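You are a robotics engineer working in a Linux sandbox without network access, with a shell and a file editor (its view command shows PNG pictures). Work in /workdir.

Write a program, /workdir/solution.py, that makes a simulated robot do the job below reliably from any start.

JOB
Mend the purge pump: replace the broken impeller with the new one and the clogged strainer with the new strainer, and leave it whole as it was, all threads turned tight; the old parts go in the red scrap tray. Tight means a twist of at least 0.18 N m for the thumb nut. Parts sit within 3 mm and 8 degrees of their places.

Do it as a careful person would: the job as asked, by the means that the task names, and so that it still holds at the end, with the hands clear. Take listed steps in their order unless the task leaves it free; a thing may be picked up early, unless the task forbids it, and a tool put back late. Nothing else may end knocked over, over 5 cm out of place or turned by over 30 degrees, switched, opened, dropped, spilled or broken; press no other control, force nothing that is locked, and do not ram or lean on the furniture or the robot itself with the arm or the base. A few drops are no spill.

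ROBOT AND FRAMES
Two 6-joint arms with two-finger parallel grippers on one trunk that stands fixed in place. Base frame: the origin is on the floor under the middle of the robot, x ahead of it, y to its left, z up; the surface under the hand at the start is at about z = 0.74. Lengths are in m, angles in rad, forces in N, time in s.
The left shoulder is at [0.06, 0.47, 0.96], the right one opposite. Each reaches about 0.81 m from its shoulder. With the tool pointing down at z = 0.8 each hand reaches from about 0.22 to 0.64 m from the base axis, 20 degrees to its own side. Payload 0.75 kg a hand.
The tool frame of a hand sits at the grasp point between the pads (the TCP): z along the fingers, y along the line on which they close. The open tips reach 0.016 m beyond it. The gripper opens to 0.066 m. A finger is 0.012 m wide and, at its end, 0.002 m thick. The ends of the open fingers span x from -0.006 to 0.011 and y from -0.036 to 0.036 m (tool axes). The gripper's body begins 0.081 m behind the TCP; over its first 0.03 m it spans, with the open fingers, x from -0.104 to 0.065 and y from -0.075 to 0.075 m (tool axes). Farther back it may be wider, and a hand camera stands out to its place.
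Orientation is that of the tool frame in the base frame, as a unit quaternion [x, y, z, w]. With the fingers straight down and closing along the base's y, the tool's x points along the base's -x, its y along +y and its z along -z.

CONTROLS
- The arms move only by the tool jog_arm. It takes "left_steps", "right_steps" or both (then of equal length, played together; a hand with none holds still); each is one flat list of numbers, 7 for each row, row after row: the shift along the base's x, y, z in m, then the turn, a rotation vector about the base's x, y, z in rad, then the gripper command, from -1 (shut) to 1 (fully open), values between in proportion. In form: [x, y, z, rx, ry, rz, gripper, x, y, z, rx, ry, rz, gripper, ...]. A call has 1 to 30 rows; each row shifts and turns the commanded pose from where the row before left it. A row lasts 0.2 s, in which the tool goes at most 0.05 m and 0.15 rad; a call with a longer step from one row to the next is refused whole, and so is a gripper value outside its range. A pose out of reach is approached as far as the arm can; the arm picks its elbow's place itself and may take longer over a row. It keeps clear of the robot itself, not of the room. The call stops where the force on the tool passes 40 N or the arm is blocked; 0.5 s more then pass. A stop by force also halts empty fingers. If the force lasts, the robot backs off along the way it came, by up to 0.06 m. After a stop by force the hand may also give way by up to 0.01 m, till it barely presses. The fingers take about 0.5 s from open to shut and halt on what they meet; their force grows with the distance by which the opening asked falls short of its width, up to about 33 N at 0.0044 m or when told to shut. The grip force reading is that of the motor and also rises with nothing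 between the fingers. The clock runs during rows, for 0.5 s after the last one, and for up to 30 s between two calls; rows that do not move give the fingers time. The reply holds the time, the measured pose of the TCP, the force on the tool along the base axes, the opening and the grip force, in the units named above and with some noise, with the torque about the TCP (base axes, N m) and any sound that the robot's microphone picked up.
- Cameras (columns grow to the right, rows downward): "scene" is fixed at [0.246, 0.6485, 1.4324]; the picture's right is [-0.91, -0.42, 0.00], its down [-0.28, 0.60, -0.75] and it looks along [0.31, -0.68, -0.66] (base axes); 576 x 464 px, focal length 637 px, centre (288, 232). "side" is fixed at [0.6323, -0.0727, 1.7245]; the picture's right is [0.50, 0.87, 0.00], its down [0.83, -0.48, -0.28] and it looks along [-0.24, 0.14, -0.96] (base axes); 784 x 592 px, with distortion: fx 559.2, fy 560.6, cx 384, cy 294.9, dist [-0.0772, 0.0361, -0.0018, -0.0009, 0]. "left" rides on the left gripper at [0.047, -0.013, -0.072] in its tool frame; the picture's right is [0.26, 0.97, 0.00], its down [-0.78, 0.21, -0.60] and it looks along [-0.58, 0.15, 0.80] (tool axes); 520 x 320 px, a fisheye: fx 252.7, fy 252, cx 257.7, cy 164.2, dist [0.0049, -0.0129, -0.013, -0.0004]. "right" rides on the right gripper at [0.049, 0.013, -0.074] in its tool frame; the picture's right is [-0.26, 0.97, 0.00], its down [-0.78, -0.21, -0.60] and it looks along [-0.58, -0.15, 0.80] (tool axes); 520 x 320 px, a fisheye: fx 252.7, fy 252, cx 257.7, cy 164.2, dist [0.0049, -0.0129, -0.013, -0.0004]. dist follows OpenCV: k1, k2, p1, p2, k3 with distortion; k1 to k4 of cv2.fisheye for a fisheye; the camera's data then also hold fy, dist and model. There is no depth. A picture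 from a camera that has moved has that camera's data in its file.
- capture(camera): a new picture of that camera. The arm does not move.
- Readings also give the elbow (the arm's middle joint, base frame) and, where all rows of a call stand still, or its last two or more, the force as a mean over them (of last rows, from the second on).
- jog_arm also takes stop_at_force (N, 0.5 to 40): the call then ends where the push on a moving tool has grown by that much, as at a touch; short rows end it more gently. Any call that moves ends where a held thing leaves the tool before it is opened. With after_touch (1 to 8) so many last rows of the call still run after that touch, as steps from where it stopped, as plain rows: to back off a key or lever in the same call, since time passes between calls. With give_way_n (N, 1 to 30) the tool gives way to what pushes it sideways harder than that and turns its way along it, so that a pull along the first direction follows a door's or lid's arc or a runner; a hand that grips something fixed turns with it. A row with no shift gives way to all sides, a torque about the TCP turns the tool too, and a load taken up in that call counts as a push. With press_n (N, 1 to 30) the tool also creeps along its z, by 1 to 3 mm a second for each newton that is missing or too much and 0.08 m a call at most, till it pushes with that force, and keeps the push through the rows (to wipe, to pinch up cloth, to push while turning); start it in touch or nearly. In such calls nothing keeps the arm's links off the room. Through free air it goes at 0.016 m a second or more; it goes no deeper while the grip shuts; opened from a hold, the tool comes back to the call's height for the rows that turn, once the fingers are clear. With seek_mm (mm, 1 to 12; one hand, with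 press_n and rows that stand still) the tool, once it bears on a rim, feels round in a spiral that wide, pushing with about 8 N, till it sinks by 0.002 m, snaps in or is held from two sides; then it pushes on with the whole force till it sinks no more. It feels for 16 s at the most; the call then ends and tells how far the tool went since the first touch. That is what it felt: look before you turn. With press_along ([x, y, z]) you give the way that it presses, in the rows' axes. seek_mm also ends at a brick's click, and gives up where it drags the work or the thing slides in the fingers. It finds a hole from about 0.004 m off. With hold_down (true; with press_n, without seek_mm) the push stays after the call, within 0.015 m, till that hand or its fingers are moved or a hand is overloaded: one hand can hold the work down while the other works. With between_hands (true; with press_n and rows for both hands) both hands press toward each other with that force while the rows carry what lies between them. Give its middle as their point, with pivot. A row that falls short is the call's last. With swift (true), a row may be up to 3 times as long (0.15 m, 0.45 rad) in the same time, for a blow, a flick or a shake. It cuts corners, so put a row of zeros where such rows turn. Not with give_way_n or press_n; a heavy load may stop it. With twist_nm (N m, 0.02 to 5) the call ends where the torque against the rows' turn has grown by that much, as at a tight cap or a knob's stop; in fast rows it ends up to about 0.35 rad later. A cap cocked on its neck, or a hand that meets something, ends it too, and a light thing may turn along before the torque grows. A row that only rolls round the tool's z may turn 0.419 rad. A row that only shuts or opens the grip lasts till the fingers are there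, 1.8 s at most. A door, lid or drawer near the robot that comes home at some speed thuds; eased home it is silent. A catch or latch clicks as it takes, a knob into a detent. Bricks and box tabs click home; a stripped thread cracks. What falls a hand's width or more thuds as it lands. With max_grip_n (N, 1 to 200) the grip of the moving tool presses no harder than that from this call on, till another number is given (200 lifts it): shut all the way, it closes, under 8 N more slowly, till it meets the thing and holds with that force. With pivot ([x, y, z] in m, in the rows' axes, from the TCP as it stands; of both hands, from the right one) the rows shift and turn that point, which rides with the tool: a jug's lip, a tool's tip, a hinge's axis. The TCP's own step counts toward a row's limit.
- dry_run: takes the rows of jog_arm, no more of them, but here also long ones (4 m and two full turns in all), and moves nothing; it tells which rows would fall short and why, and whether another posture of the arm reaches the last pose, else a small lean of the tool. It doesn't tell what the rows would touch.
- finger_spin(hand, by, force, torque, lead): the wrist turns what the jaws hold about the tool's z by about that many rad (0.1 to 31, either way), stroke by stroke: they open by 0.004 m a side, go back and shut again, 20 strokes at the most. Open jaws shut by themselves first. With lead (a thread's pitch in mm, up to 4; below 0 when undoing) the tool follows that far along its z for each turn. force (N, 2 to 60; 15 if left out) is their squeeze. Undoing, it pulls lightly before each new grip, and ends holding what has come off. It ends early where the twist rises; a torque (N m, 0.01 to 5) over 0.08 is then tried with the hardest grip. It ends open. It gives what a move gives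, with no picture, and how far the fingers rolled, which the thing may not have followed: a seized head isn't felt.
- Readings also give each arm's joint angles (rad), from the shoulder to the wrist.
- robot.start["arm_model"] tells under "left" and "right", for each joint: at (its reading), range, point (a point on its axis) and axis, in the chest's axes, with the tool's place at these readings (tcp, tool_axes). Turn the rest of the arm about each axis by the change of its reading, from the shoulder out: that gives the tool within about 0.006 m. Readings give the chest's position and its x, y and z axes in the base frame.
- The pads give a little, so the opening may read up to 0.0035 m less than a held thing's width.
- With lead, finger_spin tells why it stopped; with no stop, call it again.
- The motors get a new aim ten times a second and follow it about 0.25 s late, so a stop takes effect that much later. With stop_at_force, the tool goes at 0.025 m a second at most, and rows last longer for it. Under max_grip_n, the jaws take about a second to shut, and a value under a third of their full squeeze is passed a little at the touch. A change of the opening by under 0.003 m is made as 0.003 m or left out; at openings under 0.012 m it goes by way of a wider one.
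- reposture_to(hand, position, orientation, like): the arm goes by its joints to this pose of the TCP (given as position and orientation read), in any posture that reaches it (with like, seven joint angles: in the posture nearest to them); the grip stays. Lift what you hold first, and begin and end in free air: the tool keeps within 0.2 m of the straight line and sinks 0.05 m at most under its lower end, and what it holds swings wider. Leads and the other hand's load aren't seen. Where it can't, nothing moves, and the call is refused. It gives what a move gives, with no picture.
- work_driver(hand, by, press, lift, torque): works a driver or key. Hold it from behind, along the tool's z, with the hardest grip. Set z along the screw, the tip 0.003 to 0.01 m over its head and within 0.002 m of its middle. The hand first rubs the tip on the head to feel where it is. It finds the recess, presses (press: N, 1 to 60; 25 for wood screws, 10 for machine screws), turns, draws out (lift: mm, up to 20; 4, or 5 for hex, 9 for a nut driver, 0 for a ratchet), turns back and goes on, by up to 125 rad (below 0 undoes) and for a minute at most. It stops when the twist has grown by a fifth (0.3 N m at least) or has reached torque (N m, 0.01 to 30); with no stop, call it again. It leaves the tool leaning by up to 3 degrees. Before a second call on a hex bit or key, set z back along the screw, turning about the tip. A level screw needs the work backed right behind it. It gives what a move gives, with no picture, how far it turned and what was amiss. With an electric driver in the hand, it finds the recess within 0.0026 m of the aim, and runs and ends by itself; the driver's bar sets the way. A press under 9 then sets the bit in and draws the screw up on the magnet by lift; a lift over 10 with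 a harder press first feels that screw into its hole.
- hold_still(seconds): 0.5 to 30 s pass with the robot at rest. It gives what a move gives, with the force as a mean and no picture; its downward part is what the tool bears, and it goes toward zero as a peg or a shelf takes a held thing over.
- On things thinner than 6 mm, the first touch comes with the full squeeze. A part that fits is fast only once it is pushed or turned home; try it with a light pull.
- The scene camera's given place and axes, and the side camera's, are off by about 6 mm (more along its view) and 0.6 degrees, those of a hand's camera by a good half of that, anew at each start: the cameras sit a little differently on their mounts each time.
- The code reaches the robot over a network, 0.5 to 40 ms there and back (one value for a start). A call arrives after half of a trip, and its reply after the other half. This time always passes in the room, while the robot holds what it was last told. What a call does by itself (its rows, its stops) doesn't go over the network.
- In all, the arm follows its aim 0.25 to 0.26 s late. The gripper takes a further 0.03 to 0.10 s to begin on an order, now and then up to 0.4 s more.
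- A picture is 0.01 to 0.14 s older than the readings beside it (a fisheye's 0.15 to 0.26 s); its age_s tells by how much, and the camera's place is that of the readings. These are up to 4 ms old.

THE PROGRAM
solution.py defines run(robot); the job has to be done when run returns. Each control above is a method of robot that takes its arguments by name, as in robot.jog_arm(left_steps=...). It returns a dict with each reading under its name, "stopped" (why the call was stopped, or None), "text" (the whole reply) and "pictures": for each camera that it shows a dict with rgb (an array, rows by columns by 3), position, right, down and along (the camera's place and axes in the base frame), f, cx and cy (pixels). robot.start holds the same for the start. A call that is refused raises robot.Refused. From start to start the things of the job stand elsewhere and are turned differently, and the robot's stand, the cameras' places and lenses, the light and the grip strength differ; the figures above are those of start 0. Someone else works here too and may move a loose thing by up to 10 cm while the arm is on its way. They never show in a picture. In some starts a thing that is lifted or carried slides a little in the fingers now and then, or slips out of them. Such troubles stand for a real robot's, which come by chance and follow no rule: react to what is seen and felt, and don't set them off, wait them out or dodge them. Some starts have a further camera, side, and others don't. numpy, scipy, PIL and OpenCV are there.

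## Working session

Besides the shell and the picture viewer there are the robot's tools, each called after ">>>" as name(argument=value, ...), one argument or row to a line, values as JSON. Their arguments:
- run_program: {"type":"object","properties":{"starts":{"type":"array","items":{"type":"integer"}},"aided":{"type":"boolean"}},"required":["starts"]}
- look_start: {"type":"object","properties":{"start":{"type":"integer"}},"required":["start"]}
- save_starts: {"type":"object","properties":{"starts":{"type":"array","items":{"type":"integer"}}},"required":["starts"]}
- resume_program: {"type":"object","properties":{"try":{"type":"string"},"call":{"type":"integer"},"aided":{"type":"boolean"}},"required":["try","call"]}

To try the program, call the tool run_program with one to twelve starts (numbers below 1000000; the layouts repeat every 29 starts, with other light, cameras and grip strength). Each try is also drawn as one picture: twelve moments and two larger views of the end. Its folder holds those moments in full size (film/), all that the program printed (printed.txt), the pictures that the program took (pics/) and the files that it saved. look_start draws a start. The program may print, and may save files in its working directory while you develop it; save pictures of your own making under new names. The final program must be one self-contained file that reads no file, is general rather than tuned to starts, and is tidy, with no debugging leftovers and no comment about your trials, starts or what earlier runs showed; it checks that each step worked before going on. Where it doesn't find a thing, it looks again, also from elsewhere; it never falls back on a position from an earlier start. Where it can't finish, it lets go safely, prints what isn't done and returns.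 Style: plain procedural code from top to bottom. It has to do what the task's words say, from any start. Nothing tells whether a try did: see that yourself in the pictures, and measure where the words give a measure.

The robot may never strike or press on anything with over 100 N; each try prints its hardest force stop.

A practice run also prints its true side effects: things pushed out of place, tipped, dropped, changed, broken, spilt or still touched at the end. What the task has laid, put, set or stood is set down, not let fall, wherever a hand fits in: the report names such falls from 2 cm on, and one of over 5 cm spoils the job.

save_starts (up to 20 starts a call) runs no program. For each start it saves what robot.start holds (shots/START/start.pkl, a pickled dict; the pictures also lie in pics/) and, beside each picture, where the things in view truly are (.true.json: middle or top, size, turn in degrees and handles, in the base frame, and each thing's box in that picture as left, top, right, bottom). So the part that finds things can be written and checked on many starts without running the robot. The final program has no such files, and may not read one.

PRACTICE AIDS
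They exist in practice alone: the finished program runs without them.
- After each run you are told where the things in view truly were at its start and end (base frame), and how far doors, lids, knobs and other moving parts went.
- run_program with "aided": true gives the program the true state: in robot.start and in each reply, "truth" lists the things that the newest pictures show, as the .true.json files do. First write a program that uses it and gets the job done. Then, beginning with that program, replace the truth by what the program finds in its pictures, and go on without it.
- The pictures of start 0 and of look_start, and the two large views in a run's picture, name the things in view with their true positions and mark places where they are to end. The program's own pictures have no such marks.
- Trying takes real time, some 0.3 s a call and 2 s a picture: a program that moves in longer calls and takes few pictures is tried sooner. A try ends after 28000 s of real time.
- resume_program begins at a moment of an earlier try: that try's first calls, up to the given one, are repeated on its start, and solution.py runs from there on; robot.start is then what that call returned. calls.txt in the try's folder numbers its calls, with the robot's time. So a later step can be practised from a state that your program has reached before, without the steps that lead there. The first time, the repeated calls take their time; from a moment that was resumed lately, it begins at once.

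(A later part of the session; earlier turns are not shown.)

```bash
cd /workdir && cat src/f_steps.py; cat dev/build.py; cat dev/devsol.py; cat dev/probe_drop.py
```

```text
# ---------------------------------------------------------------- the steps of the job

def begin(robot):
    job.robot, job.reply, job.rounds, job.pump_known = robot, robot.start, 0, False
    arm_doubt = [0.015, 0.012, 0.015, 0.04, 0.04, 0.025] + [0.0004, 0.0004, 0.0006] + [0.003] * 3
    job.state, job.doubt = np.zeros(27), np.diag(2 * arm_doubt + [0.03, 0.03, 0.2]) ** 2
    for index, hand in enumerate(HANDS):
        side = SIDE[hand]
        axes = [[0.2566 * side, -0.7758, -0.5764], [0.9665, 0.2058 * side, 0.1532 * side],
                [0, -0.5964, 0.8027]]
        arms[hand] = SimpleNamespace(model=arm_model(robot.start, hand), opening=OPEN, held=None,
                                     load=0, parked=False, calibrated=False, wood=np.zeros(3),
                                     mount=pose(square(axes), [0.0485, -0.0128 * side, -0.0745]))
        # At the start the tool hangs a little under the pose that it is told to hold.
        told = pose(DOWN @ rot([0.0033 * side, -0.0014, 0.0032 * side]), robot.start[hand + "_position"])
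        arms[hand].aim = inverse(hand, raised(told, 0.0074), joints(hand))
        # The joints' errors mostly cancel at the fingertips.
        slopes = np.zeros((3, 27))
        slopes[:, 12 * index:12 * index + 6] = forward(hand, np.array([0.9, 0.7, 1.1, 0, 1.35, 0]))[1][:3]
        learn(slopes, np.zeros(3), [0.004] * 3)
    list_parts()


def list_parts():
    """The fingertips grip that far over a part's foot; at the height of entry its foot meets the
    pump; rests are the tilts at which it may come to lie."""
    def part(name, shape, where, hand, kind, **more):
        usual = dict(pose=None, owner=None, rise=0.0, aside=(0, 0), play=0.0, inset=0.0035, overhang=0.0)
        return SimpleNamespace(name=name, shape=shape, where=where, hand=hand, **{**usual, **kind, **more})

    impeller = dict(kind="impeller", width=0.013, opening=0.027, grip=0.017, entry=0.071,
                    seat=(-0.0215, 0, 0.054), rests=(0, 0.5, 2.27))
    strainer = dict(kind="strainer", width=0.023, opening=0.035, grip=0.019, entry=0.066,
                    seat=(0.029, 0, 0.054), rests=(0, 0.8, np.pi / 2))
    nut = dict(kind="nut", width=0.0247, opening=0.034, grip=0.009, entry=0.0885, inset=0.0,
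               rests=(0, 0.82, np.pi / 2, np.pi))
    cover = dict(kind="cover", grip=0.013, entry=0.0885, play=0.0012, overhang=0.02,
                 rests=(0, -2.27, 2.27, np.pi))
    end = dict(kind="end", width=0.056, opening=OPEN, grip=-0.012)
    # Each hand takes the cover by the dome on its side; the cover's frame stands under that dome.
    job.domes = [part("cover", shifted(COVER, -x, 0, 0), "pump", hand, cover, seat=(x, 0, 0.066),
                      width=size, opening=size + 0.012)
                 for hand, x, size in (("right", 0.029, 0.0343), ("left", -0.022, 0.026))]
    job.cover = SimpleNamespace(**vars(job.domes[0]))
    job.ends = [part("pump", COVER[:1], "pump", hand, end, seat=(-SIDE[hand] * 0.05, 0, 0.066))
                for hand in HANDS]
    job.nuts = [part(hand + " nut", NUT, "pump", hand, nut, seat=(-SIDE[hand] * STUD, 0, 0.074))
                for hand in HANDS]
    job.old = [part("broken impeller", impeller_shape("brown", "grime"), "pump", None, impeller),
               part("clogged strainer", strainer_shape("brown", "grime"), "pump", None, strainer)]
    job.new = [part("new impeller", impeller_shape("white", "ivory"), "lost", None, impeller),
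               part("new strainer", strainer_shape("white", "ivory"), "lost", None, strainer)]
    job.parts = [job.cover, *job.nuts, *job.old, *job.new]
    job.tray = part("scrap tray", TRAY, "lost", None, dict(kind="tray"))


def find(thing, views):
    """Find a thing. A part that has fallen, or a nut that is too far off, is laid out anew."""
    found = thing.pose = search(thing, views)
    middle = apply(found, middle_of(thing.shape))
    if thing.where == "lost" and (thing.kind != "nut" or reach(thing.hand, middle) < EASY_REACH + 0.01):
        thing.where, thing.pose = "board", level(*found[:3, 3], yaw_of(found))
    elif any(thing is old for old in job.old) and distance(TRAY, job.tray.pose, middle) == 0:
        thing.where = "tray"
    else:
        thing.where = "fallen"
        stand_up(thing)


def missing(*states):
    return [thing for thing in [job.tray] + job.parts if thing.where in states]


def find_things():
    """Find whatever is not where it was known to be."""
    if not job.pump_known:
        find_pump()
    for part in missing("fallen"):
        look_in_seat(part)
    for _ in range(6):
        if not missing("lost", "fallen"):
            return
        views = look_around()
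        find_board(views)
        for thing in missing("lost", "fallen"):
            find(thing, views)
    raise Trouble("a fallen part does not come to stand")


def get_bearings():
    for hand in HANDS:
        park(hand)
    find_things()
    job.home = pump()


def bring_within_reach():
    find_things()
    for _ in range(3):
        if nut_reach(pump()) > 0.56:
            shift_pump(handy_pose())
    if nut_reach(pump()) > 0.57:
        raise Trouble("the pump is still too far off")
    vars(job.cover).update(vars(min(job.domes, key=lean_on_pump)))


def fetch(part, lean=0.0):
    """Get the part into its hand, wherever it is."""
    find_things()
    lean = max(lean, lean_on_pump(part))
    if part.where == "pump":
        take_hold(part, unscrew(part) if part.kind == "nut" else reach_on_pump(part, yaw_on_pump(part), lean))
        draw_out(part)
    elif part.where != "hand":
        take_from_board(part, lean)


def lay_aside(part):
    find_things()
    if part.where != "board":
        fetch(part)
        set_down(part, free_spot(part), "board")
        see_loose(part.hand, part, 0.003)


def place_in_tray(hand):
    """A place on the tray's floor with room round it, and the yaw from which to come."""
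    spots = [(0.025, 0), (-0.025, 0), (0.03, 0.02), (0.03, -0.02), (-0.03, 0.02), (-0.03, -0.02)]
    places = apply(job.tray.pose, [(x, y, 0.004) for x, y in spots])
    place = places[np.argmax(np.minimum(room_at(places, job.tray), 0.03))]
    return place, outward(hand, place)


def scrap(part):
    find_things()
    if part.where != "tray":
        hand = part.hand = part.hand or job.tray.hand
        fetch(part, lean_for(hand, *place_in_tray(hand)))
        travel(hand, carrying(part, raised(job.tray.pose, 0.1), place_in_tray(hand)[1]))
        see_loose(hand, job.tray, 0.007)
        place, yaw = place_in_tray(hand)
        set_down(part, level(*place[:2], BOARD + 0.004, yaw - np.pi / 2), "tray")


def fit(part):
    fetch(part)
    fit_in(part)


def screw_on(nut):
    find_things()
    if nut.where == "pump":
        reach_on_pump(nut, yaw_on_pump(nut), 0)
    else:
        fit(nut)
    screw_down(nut)


def put_back():
    find_things()
    for _ in range(2):
        change = gap(job.home, pump())
        if norm(change[:3]) > 0.03 or abs(change[5]) > 0.3:
            shift_pump(job.home)
    for hand in working_first():
        park(hand)


def recover(hand):
    """After a trouble: note what has slipped, and bring the hand up into free air."""
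    arm = arms[hand]
    part, arm.load = arm.held, 0
    if part and not grips(part):
        part.where, arm.held = "fallen", None
    elif part and foot_height(part, pump()) < part.entry - 0.003:
        if norm(foot(part, seat_of(part, pump()))[:2]) < 0.005:
            let_go(part, "pump")
    relax(hand)
    if not arm.held and arm.opening == 0:
        send(hand, [min(OPEN, width(hand) + 0.01)])
    move(hand, overhead(tool(hand)), speed=0.06)
    if arm.held and arm.held.owner:
        lay_down(arm.held)


def carry_out(name, step, *things):
    """Try a step a few times; tell whether it worked."""
    for attempt in range(7):
        try:
            for hand in working_first() if attempt else ():
                recover(hand)
            step(*things)
            return True
        except (Trouble, job.robot.Refused) as trouble:
            print(f"Trouble trying to {name}: {trouble}")
    return False


def withdraw():
    for hand in working_first():
        recover(hand)
        if arms[hand].held:
            set_down(arms[hand].held, free_spot(arms[hand].held), "board")
        park(hand)


def run(robot):
    begin(robot)
    steps = [("find the pump and the parts", get_bearings),
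             ("slide the pump within reach of both hands", bring_within_reach)]
    steps += [(f"take off the {part.name}", lay_aside, part) for part in job.nuts + [job.cover]]
    for old, new in zip(job.old, job.new):
        steps += [(f"put the {old.name} in the tray", scrap, old), (f"fit the {new.name}", fit, new)]
    steps += [("fit the cover", fit, job.cover)]
    steps += [(f"screw the {nut.name} tight", screw_on, nut) for nut in job.nuts]
    steps += [("put the pump back in its place", put_back)]
    while steps and carry_out(*steps[0]):
        steps.pop(0)
    if steps:
        carry_out("let go safely", withdraw)
        print("Not done: " + "; ".join(step[0] for step in steps))
    else:
        print("The pump is mended.")
import sys,re; sys.path.insert(0,'/workdir/dev')
import wrap
s=re.sub(r'(?m)^ *note\(.*\n','',wrap.source()); compile(s,'solution.py','exec'); open('/workdir/solution.py','w').write(s)
print(s.count('\n'),'lines; longest',max(map(len,s.split('\n'))))
import sys; sys.path.insert(0,'/workdir/dev')
from wrap import *
def run(robot): probe(robot,lambda P,r:P.run(r))
import sys; sys.path.insert(0,'/workdir/dev')
from wrap import *
def main(P,robot):
    k=int(os.getcwd().split('start')[-1]); R=np.random.default_rng(k); j=P.job; count=[0]
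    P.begin(robot); P.carry_out('find',P.get_bearings); P.carry_out('reach',P.bring_within_reach)
    def pack(v): return dict(picture=v.picture,pose=v.pose,clear=np.packbits(v.clear),wood=v.wood)
    def record(part,last):
        V=P.look_around(); T=[t for v in V for t in v.picture['truth'] if tname(part) in t['name'] and 'tilt' in t]
        if part.kind=='nut':
            o=[n for n in j.nuts if n is not part][0]; po=(P.seat_of(o,P.pump()) if o.where=='pump' else o.pose)[:2,3]
            T=[t for t in T if np.linalg.norm(t['centre'][:2]-po)>.018]
        if not T: print('DROP',part.name,'unseen'); part.where='gone'; part.pose=np.eye(4); return None
        t=T[0]; c=np.array(t['centre']); hand=min(P.HANDS,key=lambda h:P.reach(h,c)); C=[]
        if c[2]>.7 and P.reach(hand,c)<.76 and c[0]>.22:
            yaw=P.outward(hand,c); place=c-[0,0,.01]
            for back,turn in ((.125,0),(.07,0),(.125,1.2*P.SIDE[hand])):
                g=P.tips_at(place,yaw+turn,.6*P.lean_for(hand,place,yaw))@P.level(.02,0,-back)
                while P.room_at(P.apply(g,P.hand_points(P.OPEN)),part).min()<.012: g=P.raised(g,.01)
                P.travel(hand,g,P.OPEN); C.append(P.look(hand))
        count[0]+=1; t=true(tname(part),c) or t
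        pickle.dump(dict(name=part.name,truth=t,last=last,far=[pack(v) for v in V],near=[pack(v) for v in C],job={a:b for a,b in vars(j).items() if a not in('robot','view','reply')},arms=P.arms),open(f'drop_{count[0]}.pkl','wb'))
        q=P.apply(P.inv(P.pump()),t['centre']); print('DROP',count[0],part.name,'from',mm(last[:3,3]),'to',tstr(t),'in pump',mm(q))
        part.where='board'; part.pose=P.level(*c[:2],max(P.BOARD,c[2]-.013),np.radians(t['yaw']))@P.level(-part.shape[0].middle[0],0,0)
        if t['tilt']<8 and np.linalg.norm(q[:2]-[0 if part.kind=='cover' else part.seat[0],0])<.008 and q[2]<.093-.012*(part.kind=='cover'): part.where='pump'
        return t
    def drop(part,mode):
        P.fetch(part); h=part.hand; T=P.tool(h); top=P.overhead(T)
        if mode=='lift': P.move(h,P.raised(T,R.uniform(.3,1)*(top[2,3]-T[2,3])),speed=.1)
        else:
            if mode=='board': f=P.free_spot(part)
            elif mode=='tray': f=j.tray.pose@P.level(*R.uniform(-.04,.04,2),0)
            else: f=P.pump()@P.level(R.uniform(-.07,.07),R.uniform(-.04,.04),0)
            g=P.overhead(P.carrying(part,f,P.outward(h,f[:3,3])))
            if part.kind!='cover': g=g@P.nudge(np.r_[0,0,0,R.normal(size=2)*.2,0])
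            P.travel(h,g)
        last=P.tool(h)@P.arms[h].hold; P.send(h,[part.width+.006]); P.arms[h].held=None; part.where='gone'
        return record(part,last)
    def safe(f,*a):
        try: return f(*a)
        except (P.Trouble,robot.Refused) as e:
            print('Trouble',e)
            for h in P.working_first(): P.recover(h)
            for p in j.parts:
                if p.where=='lost': p.where='gone'
    def several(part,modes):
        for m in modes:
            t=safe(drop,part,m)
            if not t or t['tilt']>8 or (part.where!='pump' and t['centre'][2]>.765) or j.reply['time']>800: break
    for nut in j.nuts: several(nut,[R.choice(['lift','board','board']),'board'])
    if k%2: several(j.cover,['lift' if k%4==1 else 'pump'])
    if j.cover.where=='pump': safe(P.lay_aside,j.cover)
    free=j.cover.where=='board' and np.linalg.norm(P.gap(j.cover.pose,P.pump())[:2])>.07
    for part in (j.old if free else [])+j.new:
        if j.reply['time']>850: break
        several(part,[R.choice(['lift','lift','pump','tray'] if part.where=='pump' else ['board','board','pump']),'board'])
def run(robot): probe(robot,main)
```

```bash
cd /workdir && cat dev/wrap.py dev/dd.py dev/rec.py dev/rec2.py dev/summ.sh; cat dev/probe_drop2.py; ls runs | tail -40
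```

```text
"""development wrapper: logging, marks, resume"""
import sys,glob,types,pickle,time,traceback,os
import numpy as np, cv2
def source(): return ''.join(open(f).read() for f in sorted(glob.glob('/workdir/src/[a-z]_*.py'))).rstrip()+'\n'
def load(path=None):
    P=types.ModuleType('P')
    if path: open(path,'w').write(source())
    exec(compile(source(),os.path.abspath(path or 'P.py'),'exec'),P.__dict__); return P
mm=lambda v:' '.join('%.1f'%(x*1000) for x in np.ravel(v))
D=types.SimpleNamespace(n=0,k=0,truth=None,log=[],fits=[],pics=[])
class Recorder:
    def __init__(s,robot): s.robot=robot; s.start=robot.start; s.Refused=robot.Refused
    def __getattr__(s,name):
        def f(**kw):
            r=getattr(s.robot,name)(**kw); D.n+=1
            if name=='capture':
                D.truth=r.get('truth'); p=r['pictures'][kw['camera']]; p['n']=D.n; p['truth']=D.truth; p['cam']=kw['camera']
            else:
                D.log.append((D.n,name,kw,r)); odd=[l for l in r['text'].split('\n') if any(w in l for w in('reach','sound','heard','stopped'))]
                if odd or r['stopped']: print('  !',D.n,r['stopped'],odd)
            return r
        return f
def draw(P,view,solids,T,f=2,ground='wood'):
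    im=(255*(view.picture['rgb']/255.)**.75).astype(np.uint8); im=cv2.resize(im,None,fx=f,fy=f,interpolation=cv2.INTER_CUBIC)
    fit=P.refine(view,P.outline(solids,ground),P.inv(view.pose)@T,np.eye(4),np.full(6,1e-9),np.zeros(6),(2.5,))
    if fit.score:
        for u,w in zip(P.pixels(view.picture,P.apply(P.inv(view.pose)@T,fit.points)),fit.weight): cv2.circle(im,tuple(int(round(v*16)) for v in (u+.5)*f-.5),16 if f>1.5 else 8,(0,255,0) if w>.35 else (255,0,0),-1,cv2.LINE_AA,4)
    return im
def true(name,near=None):
    c=[t for t in D.truth or [] if name in t['name'] and 'tilt' in t]
    if near is not None: c.sort(key=lambda t:np.linalg.norm(np.array(t['centre'])-near))
    return c[0] if c else None
def tname(p): return 'thumb nut' if 'nut' in p.name else p.name
def tstr(t): return '%s y%d t%d'%(' '.join('%d'%round(x*1000) for x in t['centre']),t['yaw'],t['tilt']) if t else ''
def hook(P):
    loc=P.locate
    def locate(view,solids,guess,doubt,pivot=None,ground='wood'):
        T,s=loc(view,solids,guess,doubt,pivot,ground); who=sys._getframe(1).f_code.co_name
        D.fits.append(dict(n=D.n,who=who,picture=view.picture,pose=view.pose,clear=np.packbits(view.clear),solids=solids,guess=guess,doubt=doubt,pivot=pivot,ground=ground,T=T,score=s))
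        e=P.gap(T,guess); print('   fit',D.n,who,'%.2f'%s,'d',mm(e[:3]),'|',' '.join('%d'%round(x*1000) for x in e[3:]),'at',mm(T[:3,3])); return T,s
    P.locate=locate
    def note(tag,hand,found=None,*more):
        r=P.job.reply; a=P.arms[hand]; s=''
        if a.held and found is not None:
            R=P.inv(found)@P.tool(hand)@a.hold; s='foot %s tilt %s yaw %d'%(mm(R[:3,3]-a.held.seat),mm(R[:2,2]),P.yaw_of(R)*1000 if a.held is P.job.cover else 0)
        elif found is not None: s='tip '+mm(P.apply(P.inv(found)@P.tool(hand),[0,0,.016]))
        print(' ',D.n,tag,s,'defl',*np.round((a.aim-P.aim_for(hand,P.joints(hand)))*1000).astype(int),'w',mm(P.width(hand)),'Fz',r[hand+'_wrist_force'][2],'M',r[hand+'_ft_torque'][2],*more)
    P.note=note
    def spy(name):
        f=getattr(P,name)
        def g(*a,**k):
            T,s=f(*a,**k); print('   spot',D.n,sys._getframe(1).f_code.co_name,'%.2f'%s,mm(T[:2,3]),'%d'%np.degrees(P.yaw_of(T))); return T,s
        setattr(P,name,g)
    spy('best_pose')
    co=P.carry_out
    def carry_out(name,*a):
        ok=co(name,*a); D.k+=1; print('STEP',name,ok); mark(P,'%d'%D.k); return ok
    P.carry_out=carry_out
def mark(P,tag):
    pickle.dump(({k:v for k,v in vars(P.job).items() if k!='robot'},P.arms,D.n),open(f'state_{tag}.pkl','wb'))
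    print('MARK',tag,D.n,'t',P.job.reply['time'],'|',*['%s %s;'%(t['name'].replace('purge pump ','')[:9],tstr(t)) for t in D.truth or [] if 'tilt' in t and 'shirt' not in t['name']])
def restore(P,robot,f):
    s,a,D.n=pickle.load(open(f,'rb')); vars(P.job).update(s); P.arms.update(a); P.job.robot=robot
def probe(robot,main):
    robot=Recorder(robot); t=time.time(); out=sys.stdout; sys.stdout=open('out.txt','w',1); P=load('P.py'); hook(P)
    try: main(P,robot)
    except Exception: print(traceback.format_exc()[-900:])
    finally: pickle.dump((D.log,D.fits),open('log.pkl','wb')); print('real %d cpu %d'%(time.time()-t,time.process_time())); sys.stdout=out
def from_truth(P,T=None):
    D.truth=T or D.truth; j=P.job
    for p in j.new+[j.tray]:
        t=true(p.name)
        if t and p.where in('board','lost'): p.where='board'; p.pose=P.level(*t['centre'][:2],P.BOARD,np.radians(t['yaw'])); p.hand=min(P.HANDS,key=lambda h:P.reach(h,p.pose[:3,3]))
    t=true('board'); j.board=P.level(*t['centre'][:2],P.BOARD,np.radians(t['yaw']))
def fits(run): return pickle.load(open(f'/workdir/runs/{run}/log.pkl','rb'))[1]
def view(P,f):
    v=P.view_of(f['picture']); v.pose=f['pose']; v.clear=np.unpackbits(f['clear'])[:v.clear.size].reshape(v.clear.shape); return v
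import sys; sys.path.insert(0,'/workdir/dev')
from wrap import *
P=load()
def drops(pat='023_*'):
    for f in sorted(glob.glob(f'/workdir/runs/{pat}/drop_*.pkl')):
        d=pickle.load(open(f,'rb')); vars(P.job).update(d['job']); P.arms.update(d['arms'])
        for k in('far','near'):
            V=[]
            for x in d[k]: v=view(P,x); v.wood=x['wood']; V.append(v)
            d[k]=V
        d['part']=[p for p in P.job.parts if p.name==d['name']][0]; d['id']=f.split('start')[-1].replace('/drop_','.')[:-4]; d['c']=np.array(d['truth']['centre'])
        yield types.SimpleNamespace(**d)
def crop(im,v,c,f,h=90):
    u=((P.pixels(v.picture,P.apply(P.inv(v.pose),c))+.5)*f).astype(int); im=cv2.copyMakeBorder(im,h,h,h,h,0); u=np.clip(u,0,[520*f-1,320*f-1]).astype(int); return im[u[1]:u[1]+2*h,u[0]:u[0]+2*h].copy()
def sheet(ims,n):
    ims=ims+[0*ims[0]]*(-len(ims)%n); cv2.imwrite('/workdir/dev/show.png',np.vstack([np.hstack(ims[i:i+n]) for i in range(0,len(ims),n)])[...,::-1])
def label(im,s): cv2.putText(im,s,(2,12),0,.42,(0,0,0),3); cv2.putText(im,s,(2,12),0,.42,(255,255,255),1); return im
if __name__=='__main__':
    ims=[]
    for d in drops():
        if 'nut' in d.name and d.c[2]<.8:
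            for v in d.near[:2]: ims.append(label(crop(cv2.resize(v.picture['rgb'],None,fx=2.5,fy=2.5,interpolation=cv2.INTER_CUBIC),v,d.c,2.5,80),'%s t%d'%(d.id,d.truth['tilt'])))
    sheet(ims,8)
from dd import *
RESTS=dict(nut=(0,.82,np.pi/2,np.pi),strainer=(0,.8,np.pi/2),impeller=(0,.5,2.27),cover=(0,-.5,.5,-2.27,2.27,np.pi))
def prep(d):
    p=d.part; p.where='fallen'; p.rests=RESTS[p.kind]
    for q in P.job.parts:
        if q.kind=='nut': q.shape=P.NUT
        if q.kind=='impeller': q.shape=P.impeller_shape(q.shape[0].top,q.shape[0].side)
    for q in P.job.parts+[P.job.tray]: q.owner=None
    P.job.cover.shape=P.shifted(P.COVER,-P.job.cover.seat[0],0,0); P.job.tray.shape=P.TRAY; return p
if __name__=='__main__':
  S=[]; sp=P.spot
  def spot(*a): g,s=sp(*a); S.append((s,g,a[1].high)); return g,s
  P.spot=spot; out={}
  for d in drops(sys.argv[1]):
    if not d.near: continue
    p=prep(d); S.clear(); t=time.time(); L=P.likely_places(p,d.far); out[sys.argv[1][:3]+d.id]=L; h0=P.PATCHES[p.name][0].high
    print('%-5s %-16s t%-3d z%d'%(d.id,d.name,d.truth['tilt'],d.c[2]*1000),' '.join('%.2f@%d%s'%(s,round((h-h0)*1000),'*%d'%(e*1000) if (e:=np.linalg.norm(g[:2,3]-d.c[:2]))<.03 else '') for s,g,h in sorted(S,key=lambda x:-x[0])[:5]),'%.0fs'%(time.time()-t))
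  pickle.dump(out,open(f'/tmp/places{sys.argv[1][:3]}.pkl','wb'))
from rec import *
import warnings; warnings.simplefilter('ignore')
tag=sys.argv[1]; PL=pickle.load(open(f'/tmp/places{tag}.pkl','rb')); ims=[]; F=[]
def colour(v,p,T):
    pts=np.vstack(P.hulls_of(p.shape[:1])); m=pts.mean(0); pts=np.array([m+(pts-m)*k for k in(.3,.55,.8)])
    u=P.pixels(v.picture,P.apply(P.inv(v.pose)@T,pts)); c=np.log((P.sample(v.rgb,u)+8)/(v.wood+8))[P.sample(v.clear,u)>0]
    r,g,b=np.median(c,0) if len(c) else (0,0,0); return 'G%.1f %.2f %.2f %s'%(g,r-g,g-b,P.tinted(v,p,T))
for d in drops(tag+'_*'):
    if not d.near: continue
    p=prep(d); v=d.near[0]; L=PL[tag+d.id]; good=[g for g in L if np.linalg.norm(g[:2,3]-d.c[:2])<.03]
    g=good[0] if good else P.level(*d.c[:2],P.BOARD+.066*(d.c[2]>.8),np.radians(d.truth['yaw']))
    T,s=P.recognise(v,p,g); e=P.apply(T,P.middle_of(p.shape))-d.c
    print('%-5s %-16s t%-3d -> %3d %.2f e %s'%(d.id,d.name,d.truth['tilt'],np.degrees(P.tilt_of(T)),s,np.round(e*1000).astype(int)),colour(v,p,T))
    ims.append(label(crop(draw(P,v,p.shape,T,2.5),v,d.c,2.5,80),d.id))
    n=0
    for g in L:
        q=P.apply(P.inv(v.pose),g[:3,3]); u=P.pixels(v.picture,q)
        if np.linalg.norm(g[:2,3]-d.c[:2])>.04 and P.sample(v.clear,u[None,None])[0,0] and np.linalg.norm(q)<.3 and n<1:
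            T,s=P.recognise(v,p,g); n+=1
            if s>.42: print('      false %.2f'%s,colour(v,p,T)); F.append(label(crop(draw(P,v,p.shape,T,2.5),v,g[:3,3],2.5,80),d.id+' F%.2f'%s))
pickle.dump((ims,F),open(f'/tmp/ims{tag}.pkl','wb'))
for d in runs/$1_start*; do echo "== $d $(tail -1 $d/out.txt) hovers $(grep -c hover $d/out.txt)"; grep -E "^  !|Trouble|False|Error|Not done" $d/out.txt | cut -c1-150; grep -E "stroke|STEP screw" $d/out.txt | awk '{ if ($2=="stroke") {a=b;b=c;c=$NF} else printf "  twist %s %s %s;",a,b,c } END {print ""}'; done
import sys; sys.path.insert(0,'/workdir/dev')
from wrap import *
def main(P,robot):
    k=int(os.getcwd().split('start')[-1]); R=np.random.default_rng(k); j=P.job; count=[0]
    P.begin(robot); P.carry_out('find',P.get_bearings); P.carry_out('reach',P.bring_within_reach)
    def pack(v): return dict(picture=v.picture,pose=v.pose,clear=np.packbits(v.clear),wood=v.wood)
    def record(part,last):
        V=P.look_around(); T=[t for v in V for t in v.picture['truth'] if tname(part) in t['name'] and 'tilt' in t]
        if part.kind=='nut':
            o=[n for n in j.nuts if n is not part][0]; po=(P.seat_of(o,P.pump()) if o.where=='pump' else o.pose)[:2,3]
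            T=[t for t in T if np.linalg.norm(t['centre'][:2]-po)>.018]
        if not T: print('DROP',part.name,'unseen'); part.where='gone'; part.pose=np.eye(4); return None
        t=T[0]; c=np.array(t['centre']); hand=min(P.HANDS,key=lambda h:P.reach(h,c)); C=[]
        if c[2]>.7 and P.reach(hand,c)<.76 and c[0]>.22:
            yaw=P.outward(hand,c); place=c-[0,0,.01]
            for back,turn in ((.125,0),(.07,0),(.125,1.2*P.SIDE[hand])):
                g=P.tips_at(place,yaw+turn,.6*P.lean_for(hand,place,yaw))@P.level(.02,0,-back)
                while P.room_at(P.apply(g,P.hand_points(P.OPEN)),part).min()<.012: g=P.raised(g,.01)
                P.travel(hand,g,P.OPEN); C.append(P.look(hand))
        count[0]+=1; t=true(tname(part),c) or t
        pickle.dump(dict(name=part.name,truth=t,last=last,far=[pack(v) for v in V],near=[pack(v) for v in C],job={a:b for a,b in vars(j).items() if a not in('robot','view','reply')},arms=P.arms),open(f'drop_{count[0]}.pkl','wb'))
        q=P.apply(P.inv(P.pump()),t['centre']); print('DROP',count[0],part.name,'from',mm(last[:3,3]),'to',tstr(t),'in pump',mm(q))
        part.where='board'; part.pose=P.level(*c[:2],max(P.BOARD,c[2]-.013),np.radians(t['yaw']))@P.level(-part.shape[0].middle[0],0,0)
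        if t['tilt']<8 and np.linalg.norm(q[:2]-[0 if part.kind=='cover' else part.seat[0],0])<.008 and q[2]<.093-.012*(part.kind=='cover'): part.where='pump'
        return t
    def drop(part,mode):
        P.fetch(part); h=part.hand; T=P.tool(h); top=P.overhead(T)
        if mode=='lift': P.move(h,P.raised(T,R.uniform(.3,1)*(top[2,3]-T[2,3])),speed=.1)
        else:
            if mode=='board': f=P.free_spot(part)
            elif mode=='tray': f=j.tray.pose@P.level(*R.uniform(-.04,.04,2),0)
            else: f=P.pump()@P.level(R.uniform(-.07,.07),R.uniform(-.04,.04),0)
            g=P.overhead(P.carrying(part,f,P.outward(h,f[:3,3])))
            if part.kind!='cover': g=g@P.nudge(np.r_[0,0,0,R.normal(size=2)*.2,0])
            P.travel(h,g)
        last=P.tool(h)@P.arms[h].hold; P.send(h,[part.width+.006]); P.arms[h].held=None; part.where='gone'
        return record(part,last)
    def safe(f,*a):
        try: return f(*a)
        except (P.Trouble,robot.Refused) as e:
            print('Trouble',e)
            for h in P.working_first(): P.recover(h)
            for p in j.parts:
                if p.where=='lost': p.where='gone'
    def several(part,modes):
        for m in modes:
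            t=safe(drop,part,m)
            if not t or t['tilt']>8 or (part.where!='pump' and t['centre'][2]>.765) or j.reply['time']>900: break
    for part in j.nuts+[j.cover]: P.carry_out(part.name,P.lay_aside,part)
    for part in j.old: part.hand=j.tray.hand
    for part in j.old[::1-2*(k%2)]+j.new:
        several(part,[R.choice(['lift','lift','pump']),R.choice(['lift','pump','tray']),'board'] if part.where=='pump' else [R.choice(['board','pump']),'board'])
def run(robot): probe(robot,main)
021_start100
021_start101
021_start102
021_start103
021_start104
021_start105
021_start106
021_start107
021_start108
021_start109
021_start110
021_start3
022_start111
022_start112
022_start113
022_start114
022_start115
022_start116
022_start117
022_start118
022_start119
022_start120
022_start121
022_start122
023_start0
023_start1
023_start10
023_start11
023_start12
023_start2
023_start4
023_start5
023_start7
023_start9
024_start0
024_start10
024_start11
024_start2
024_start29
024_start4
```

```bash
cd /workdir && cp -r src dev/src_v6 && cd dev && ls /tmp/places* && (time python3 rec2.py 024 > /tmp/r24.txt 2>&1 & python3 rec2.py 023 > /tmp/r23.txt 2>&1; wait); cat /tmp/r23.txt /tmp/r24.txt
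```

```text
/tmp/places023.pkl
/tmp/places024.pkl
0.1   left nut         t180 -> 179 0.65 e [-1  1  0] G0.0 -0.01 0.19 True
0.2   right nut        t0   ->   0 0.60 e [3 3 1] G0.2 -0.15 0.31 True
0.3   right nut        t180 -> 179 0.67 e [3 3 1] G0.1 -0.05 0.49 True
1.1   left nut         t180 -> 179 0.62 e [-5  1  0] G-0.5 0.14 0.76 True
1.2   right nut        t180 -> 179 0.64 e [0 0 0] G-1.1 0.20 1.02 True
      false 0.51 G-0.6 -0.77 -0.29 False
1.3   cover            t0   ->   0 0.71 e [-4  2  1] G-0.2 -0.18 -0.31 True
10.1  left nut         t180 -> 179 0.71 e [1 0 1] G-0.4 0.10 0.69 True
      false 0.58 G-0.5 0.00 -0.00 False
10.2  right nut        t90  ->  89 0.56 e [ 5  2 -1] G-0.4 0.15 0.81 True
      false 0.65 G-0.8 -0.18 -0.29 False
11.1  left nut         t0   ->   2 0.62 e [ 1  1 -4] G-0.2 0.07 0.62 True
11.2  left nut         t180 -> 179 0.69 e [ 0  2 -1] G-0.0 0.05 0.63 True
      false 0.53 G-0.8 0.61 -0.23 False
11.3  right nut        t0   ->   4 0.69 e [ 5  3 -6] G-0.9 0.19 0.96 True
      false 0.64 G-0.2 0.03 0.00 False
11.4  right nut        t90  ->  90 0.62 e [1 2 0] G-0.5 0.18 0.77 True
12.1  left nut         t180 -> 179 0.58 e [0 0 1] G-0.6 0.16 0.75 True
      false 0.45 G-0.9 0.06 -0.23 False
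12.2  right nut        t0   ->   1 0.66 e [ 3  0 -3] G-0.4 0.01 0.84 True
      false 0.61 G-0.6 -0.32 -0.30 False
12.3  right nut        t47  ->  46 0.69 e [ 1 -3 -1] G-0.3 0.08 0.78 True
2.1   left nut         t180 -> 179 0.61 e [-1  0 -1] G-0.5 0.10 0.67 True
2.2   right nut        t0   ->   2 0.78 e [ 2  1 -4] G-1.0 0.23 0.93 True
      false 0.59 G-0.4 0.02 0.02 False
2.3   right nut        t90  ->  89 0.67 e [2 4 0] G-0.6 0.18 0.63 True
      false 0.71 G-1.5 1.00 0.03 False
4.1   left nut         t90  ->  89 0.66 e [2 0 0] G-0.5 0.16 0.79 True
4.2   right nut        t90  ->  90 0.53 e [ 5  1 -1] G-0.3 0.08 0.58 True
5.1   left nut         t180 -> 179 0.66 e [ 0 -2  0] G-1.0 0.19 0.96 True
5.2   right nut        t90  ->  90 0.56 e [ 0 -1  0] G-0.7 0.20 0.71 True
5.3   cover            t130 ->   2 0.33 e [-1  0 -2] G-0.5 -0.17 -0.30 True
7.1   left nut         t47  ->  47 0.63 e [-4  1 -2] G-0.6 0.25 1.02 True
7.2   right nut        t90  ->  90 0.53 e [-3  0  0] G-0.9 0.21 0.92 True
      false 0.69 G-0.9 -0.80 -0.29 False
7.3   cover            t180 ->  27 0.44 e [-6 -6 16] G-0.2 -0.18 -0.31 True
      false 0.56 G-0.6 -0.23 -0.11 False
9.1   left nut         t90  ->  89 0.46 e [-2 -1  0] G-0.1 0.04 0.54 True
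9.2   right nut        t180 -> 179 0.66 e [-3 -1  1] G-0.2 0.07 0.60 True
      false 0.65 G-0.7 -0.17 -0.30 False
9.3   cover            t0   ->   0 0.74 e [-4  0  1] G-0.3 -0.17 -0.29 True
0.1   broken impeller  t129 -> 132 0.56 e [ 1  2 -3] G-1.3 0.13 0.10 True
0.2   clogged strainer t49  ->  47 0.58 e [0 4 3] G-1.2 0.01 0.08 True
0.3   new impeller     t0   ->   0 0.79 e [-1  4 -1] G0.0 -0.15 -0.25 True
      false 0.61 G-0.1 -0.05 -0.14 True
0.4   new impeller     t0   ->   0 0.84 e [-1  4  0] G-0.1 -0.14 -0.25 True
10.1  broken impeller  t0   ->   0 0.77 e [4 2 0] G-0.7 0.09 0.06 True
10.3  new impeller     t0   ->   0 0.74 e [3 0 0] G-0.1 -0.14 -0.25 True
      false 0.91 G-1.2 -0.06 -0.14 False
10.4  new strainer     t0   ->   1 0.75 e [ 5  0 -1] G0.2 -0.14 -0.23 True
      false 0.49 G-0.4 -0.37 -0.48 False
11.1  clogged strainer t86  ->  79 0.65 e [ 4  2 -3] G-0.7 -0.03 -0.04 True
      false 0.44 G-0.5 -0.32 -0.44 False
11.2  broken impeller  t0   ->   6 0.67 e [-2  6 16] G-0.9 0.06 0.00 True
      false 0.75 G-0.2 -0.08 -0.19 False
11.3  broken impeller  t0   ->   1 0.77 e [ 1  2 -2] G-0.8 0.11 0.05 True
2.1   broken impeller  t8   ->   8 0.81 e [-1  1 -2] G-1.3 0.16 0.15 True
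2.3   new impeller     t0   ->   0 0.69 e [-1 -1  0] G0.2 -0.13 -0.22 True
2.4   new impeller     t0   ->   0 0.73 e [-1 -1  0] G0.0 -0.14 -0.23 True
2.5   new strainer     t90  ->  90 0.50 e [-1  3 -2] G-0.0 -0.11 -0.23 True
      false 0.57 G-1.3 1.06 -0.17 False
29.1  clogged strainer t10  ->   9 0.77 e [-3  2 -2] G-0.7 0.11 0.12 True
      false 0.54 G-0.1 0.06 0.03 True
29.2  new impeller     t0   ->   0 0.67 e [-3  3  0] G0.0 -0.08 -0.25 True
29.3  new impeller     t0   ->   0 0.68 e [-4  3  0] G-0.0 -0.07 -0.25 True
29.4  new strainer     t180 ->   0 0.58 e [ 1  3 -2] G0.0 -0.13 -0.22 True
      false 0.60 G-0.6 -0.16 -0.27 True
4.1   broken impeller  t131 -> 130 0.61 e [ 6  4 -1] G-0.7 0.16 0.19 True
4.2   clogged strainer t180 ->   2 0.74 e [ 7  3 -5] G-0.8 0.05 0.15 True
      false 0.47 G-0.3 -0.31 -0.42 False
4.3   new impeller     t0   ->   0 0.76 e [5 0 1] G-0.2 -0.12 -0.23 True
      false 0.42 G-1.3 -0.01 -0.07 False
4.4   new impeller     t0   ->   0 0.78 e [3 1 0] G-0.1 -0.11 -0.23 True
4.5   new strainer     t0   ->   1 0.74 e [ 4  0 -1] G0.3 -0.14 -0.27 True
      false 0.46 G-0.6 0.17 0.16 False
4.6   new strainer     t90  ->  90 0.55 e [ 5  0 -1] G0.3 -0.13 -0.26 True
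real	1m59.399s
user	1m52.239s
sys	0m5.495s
```

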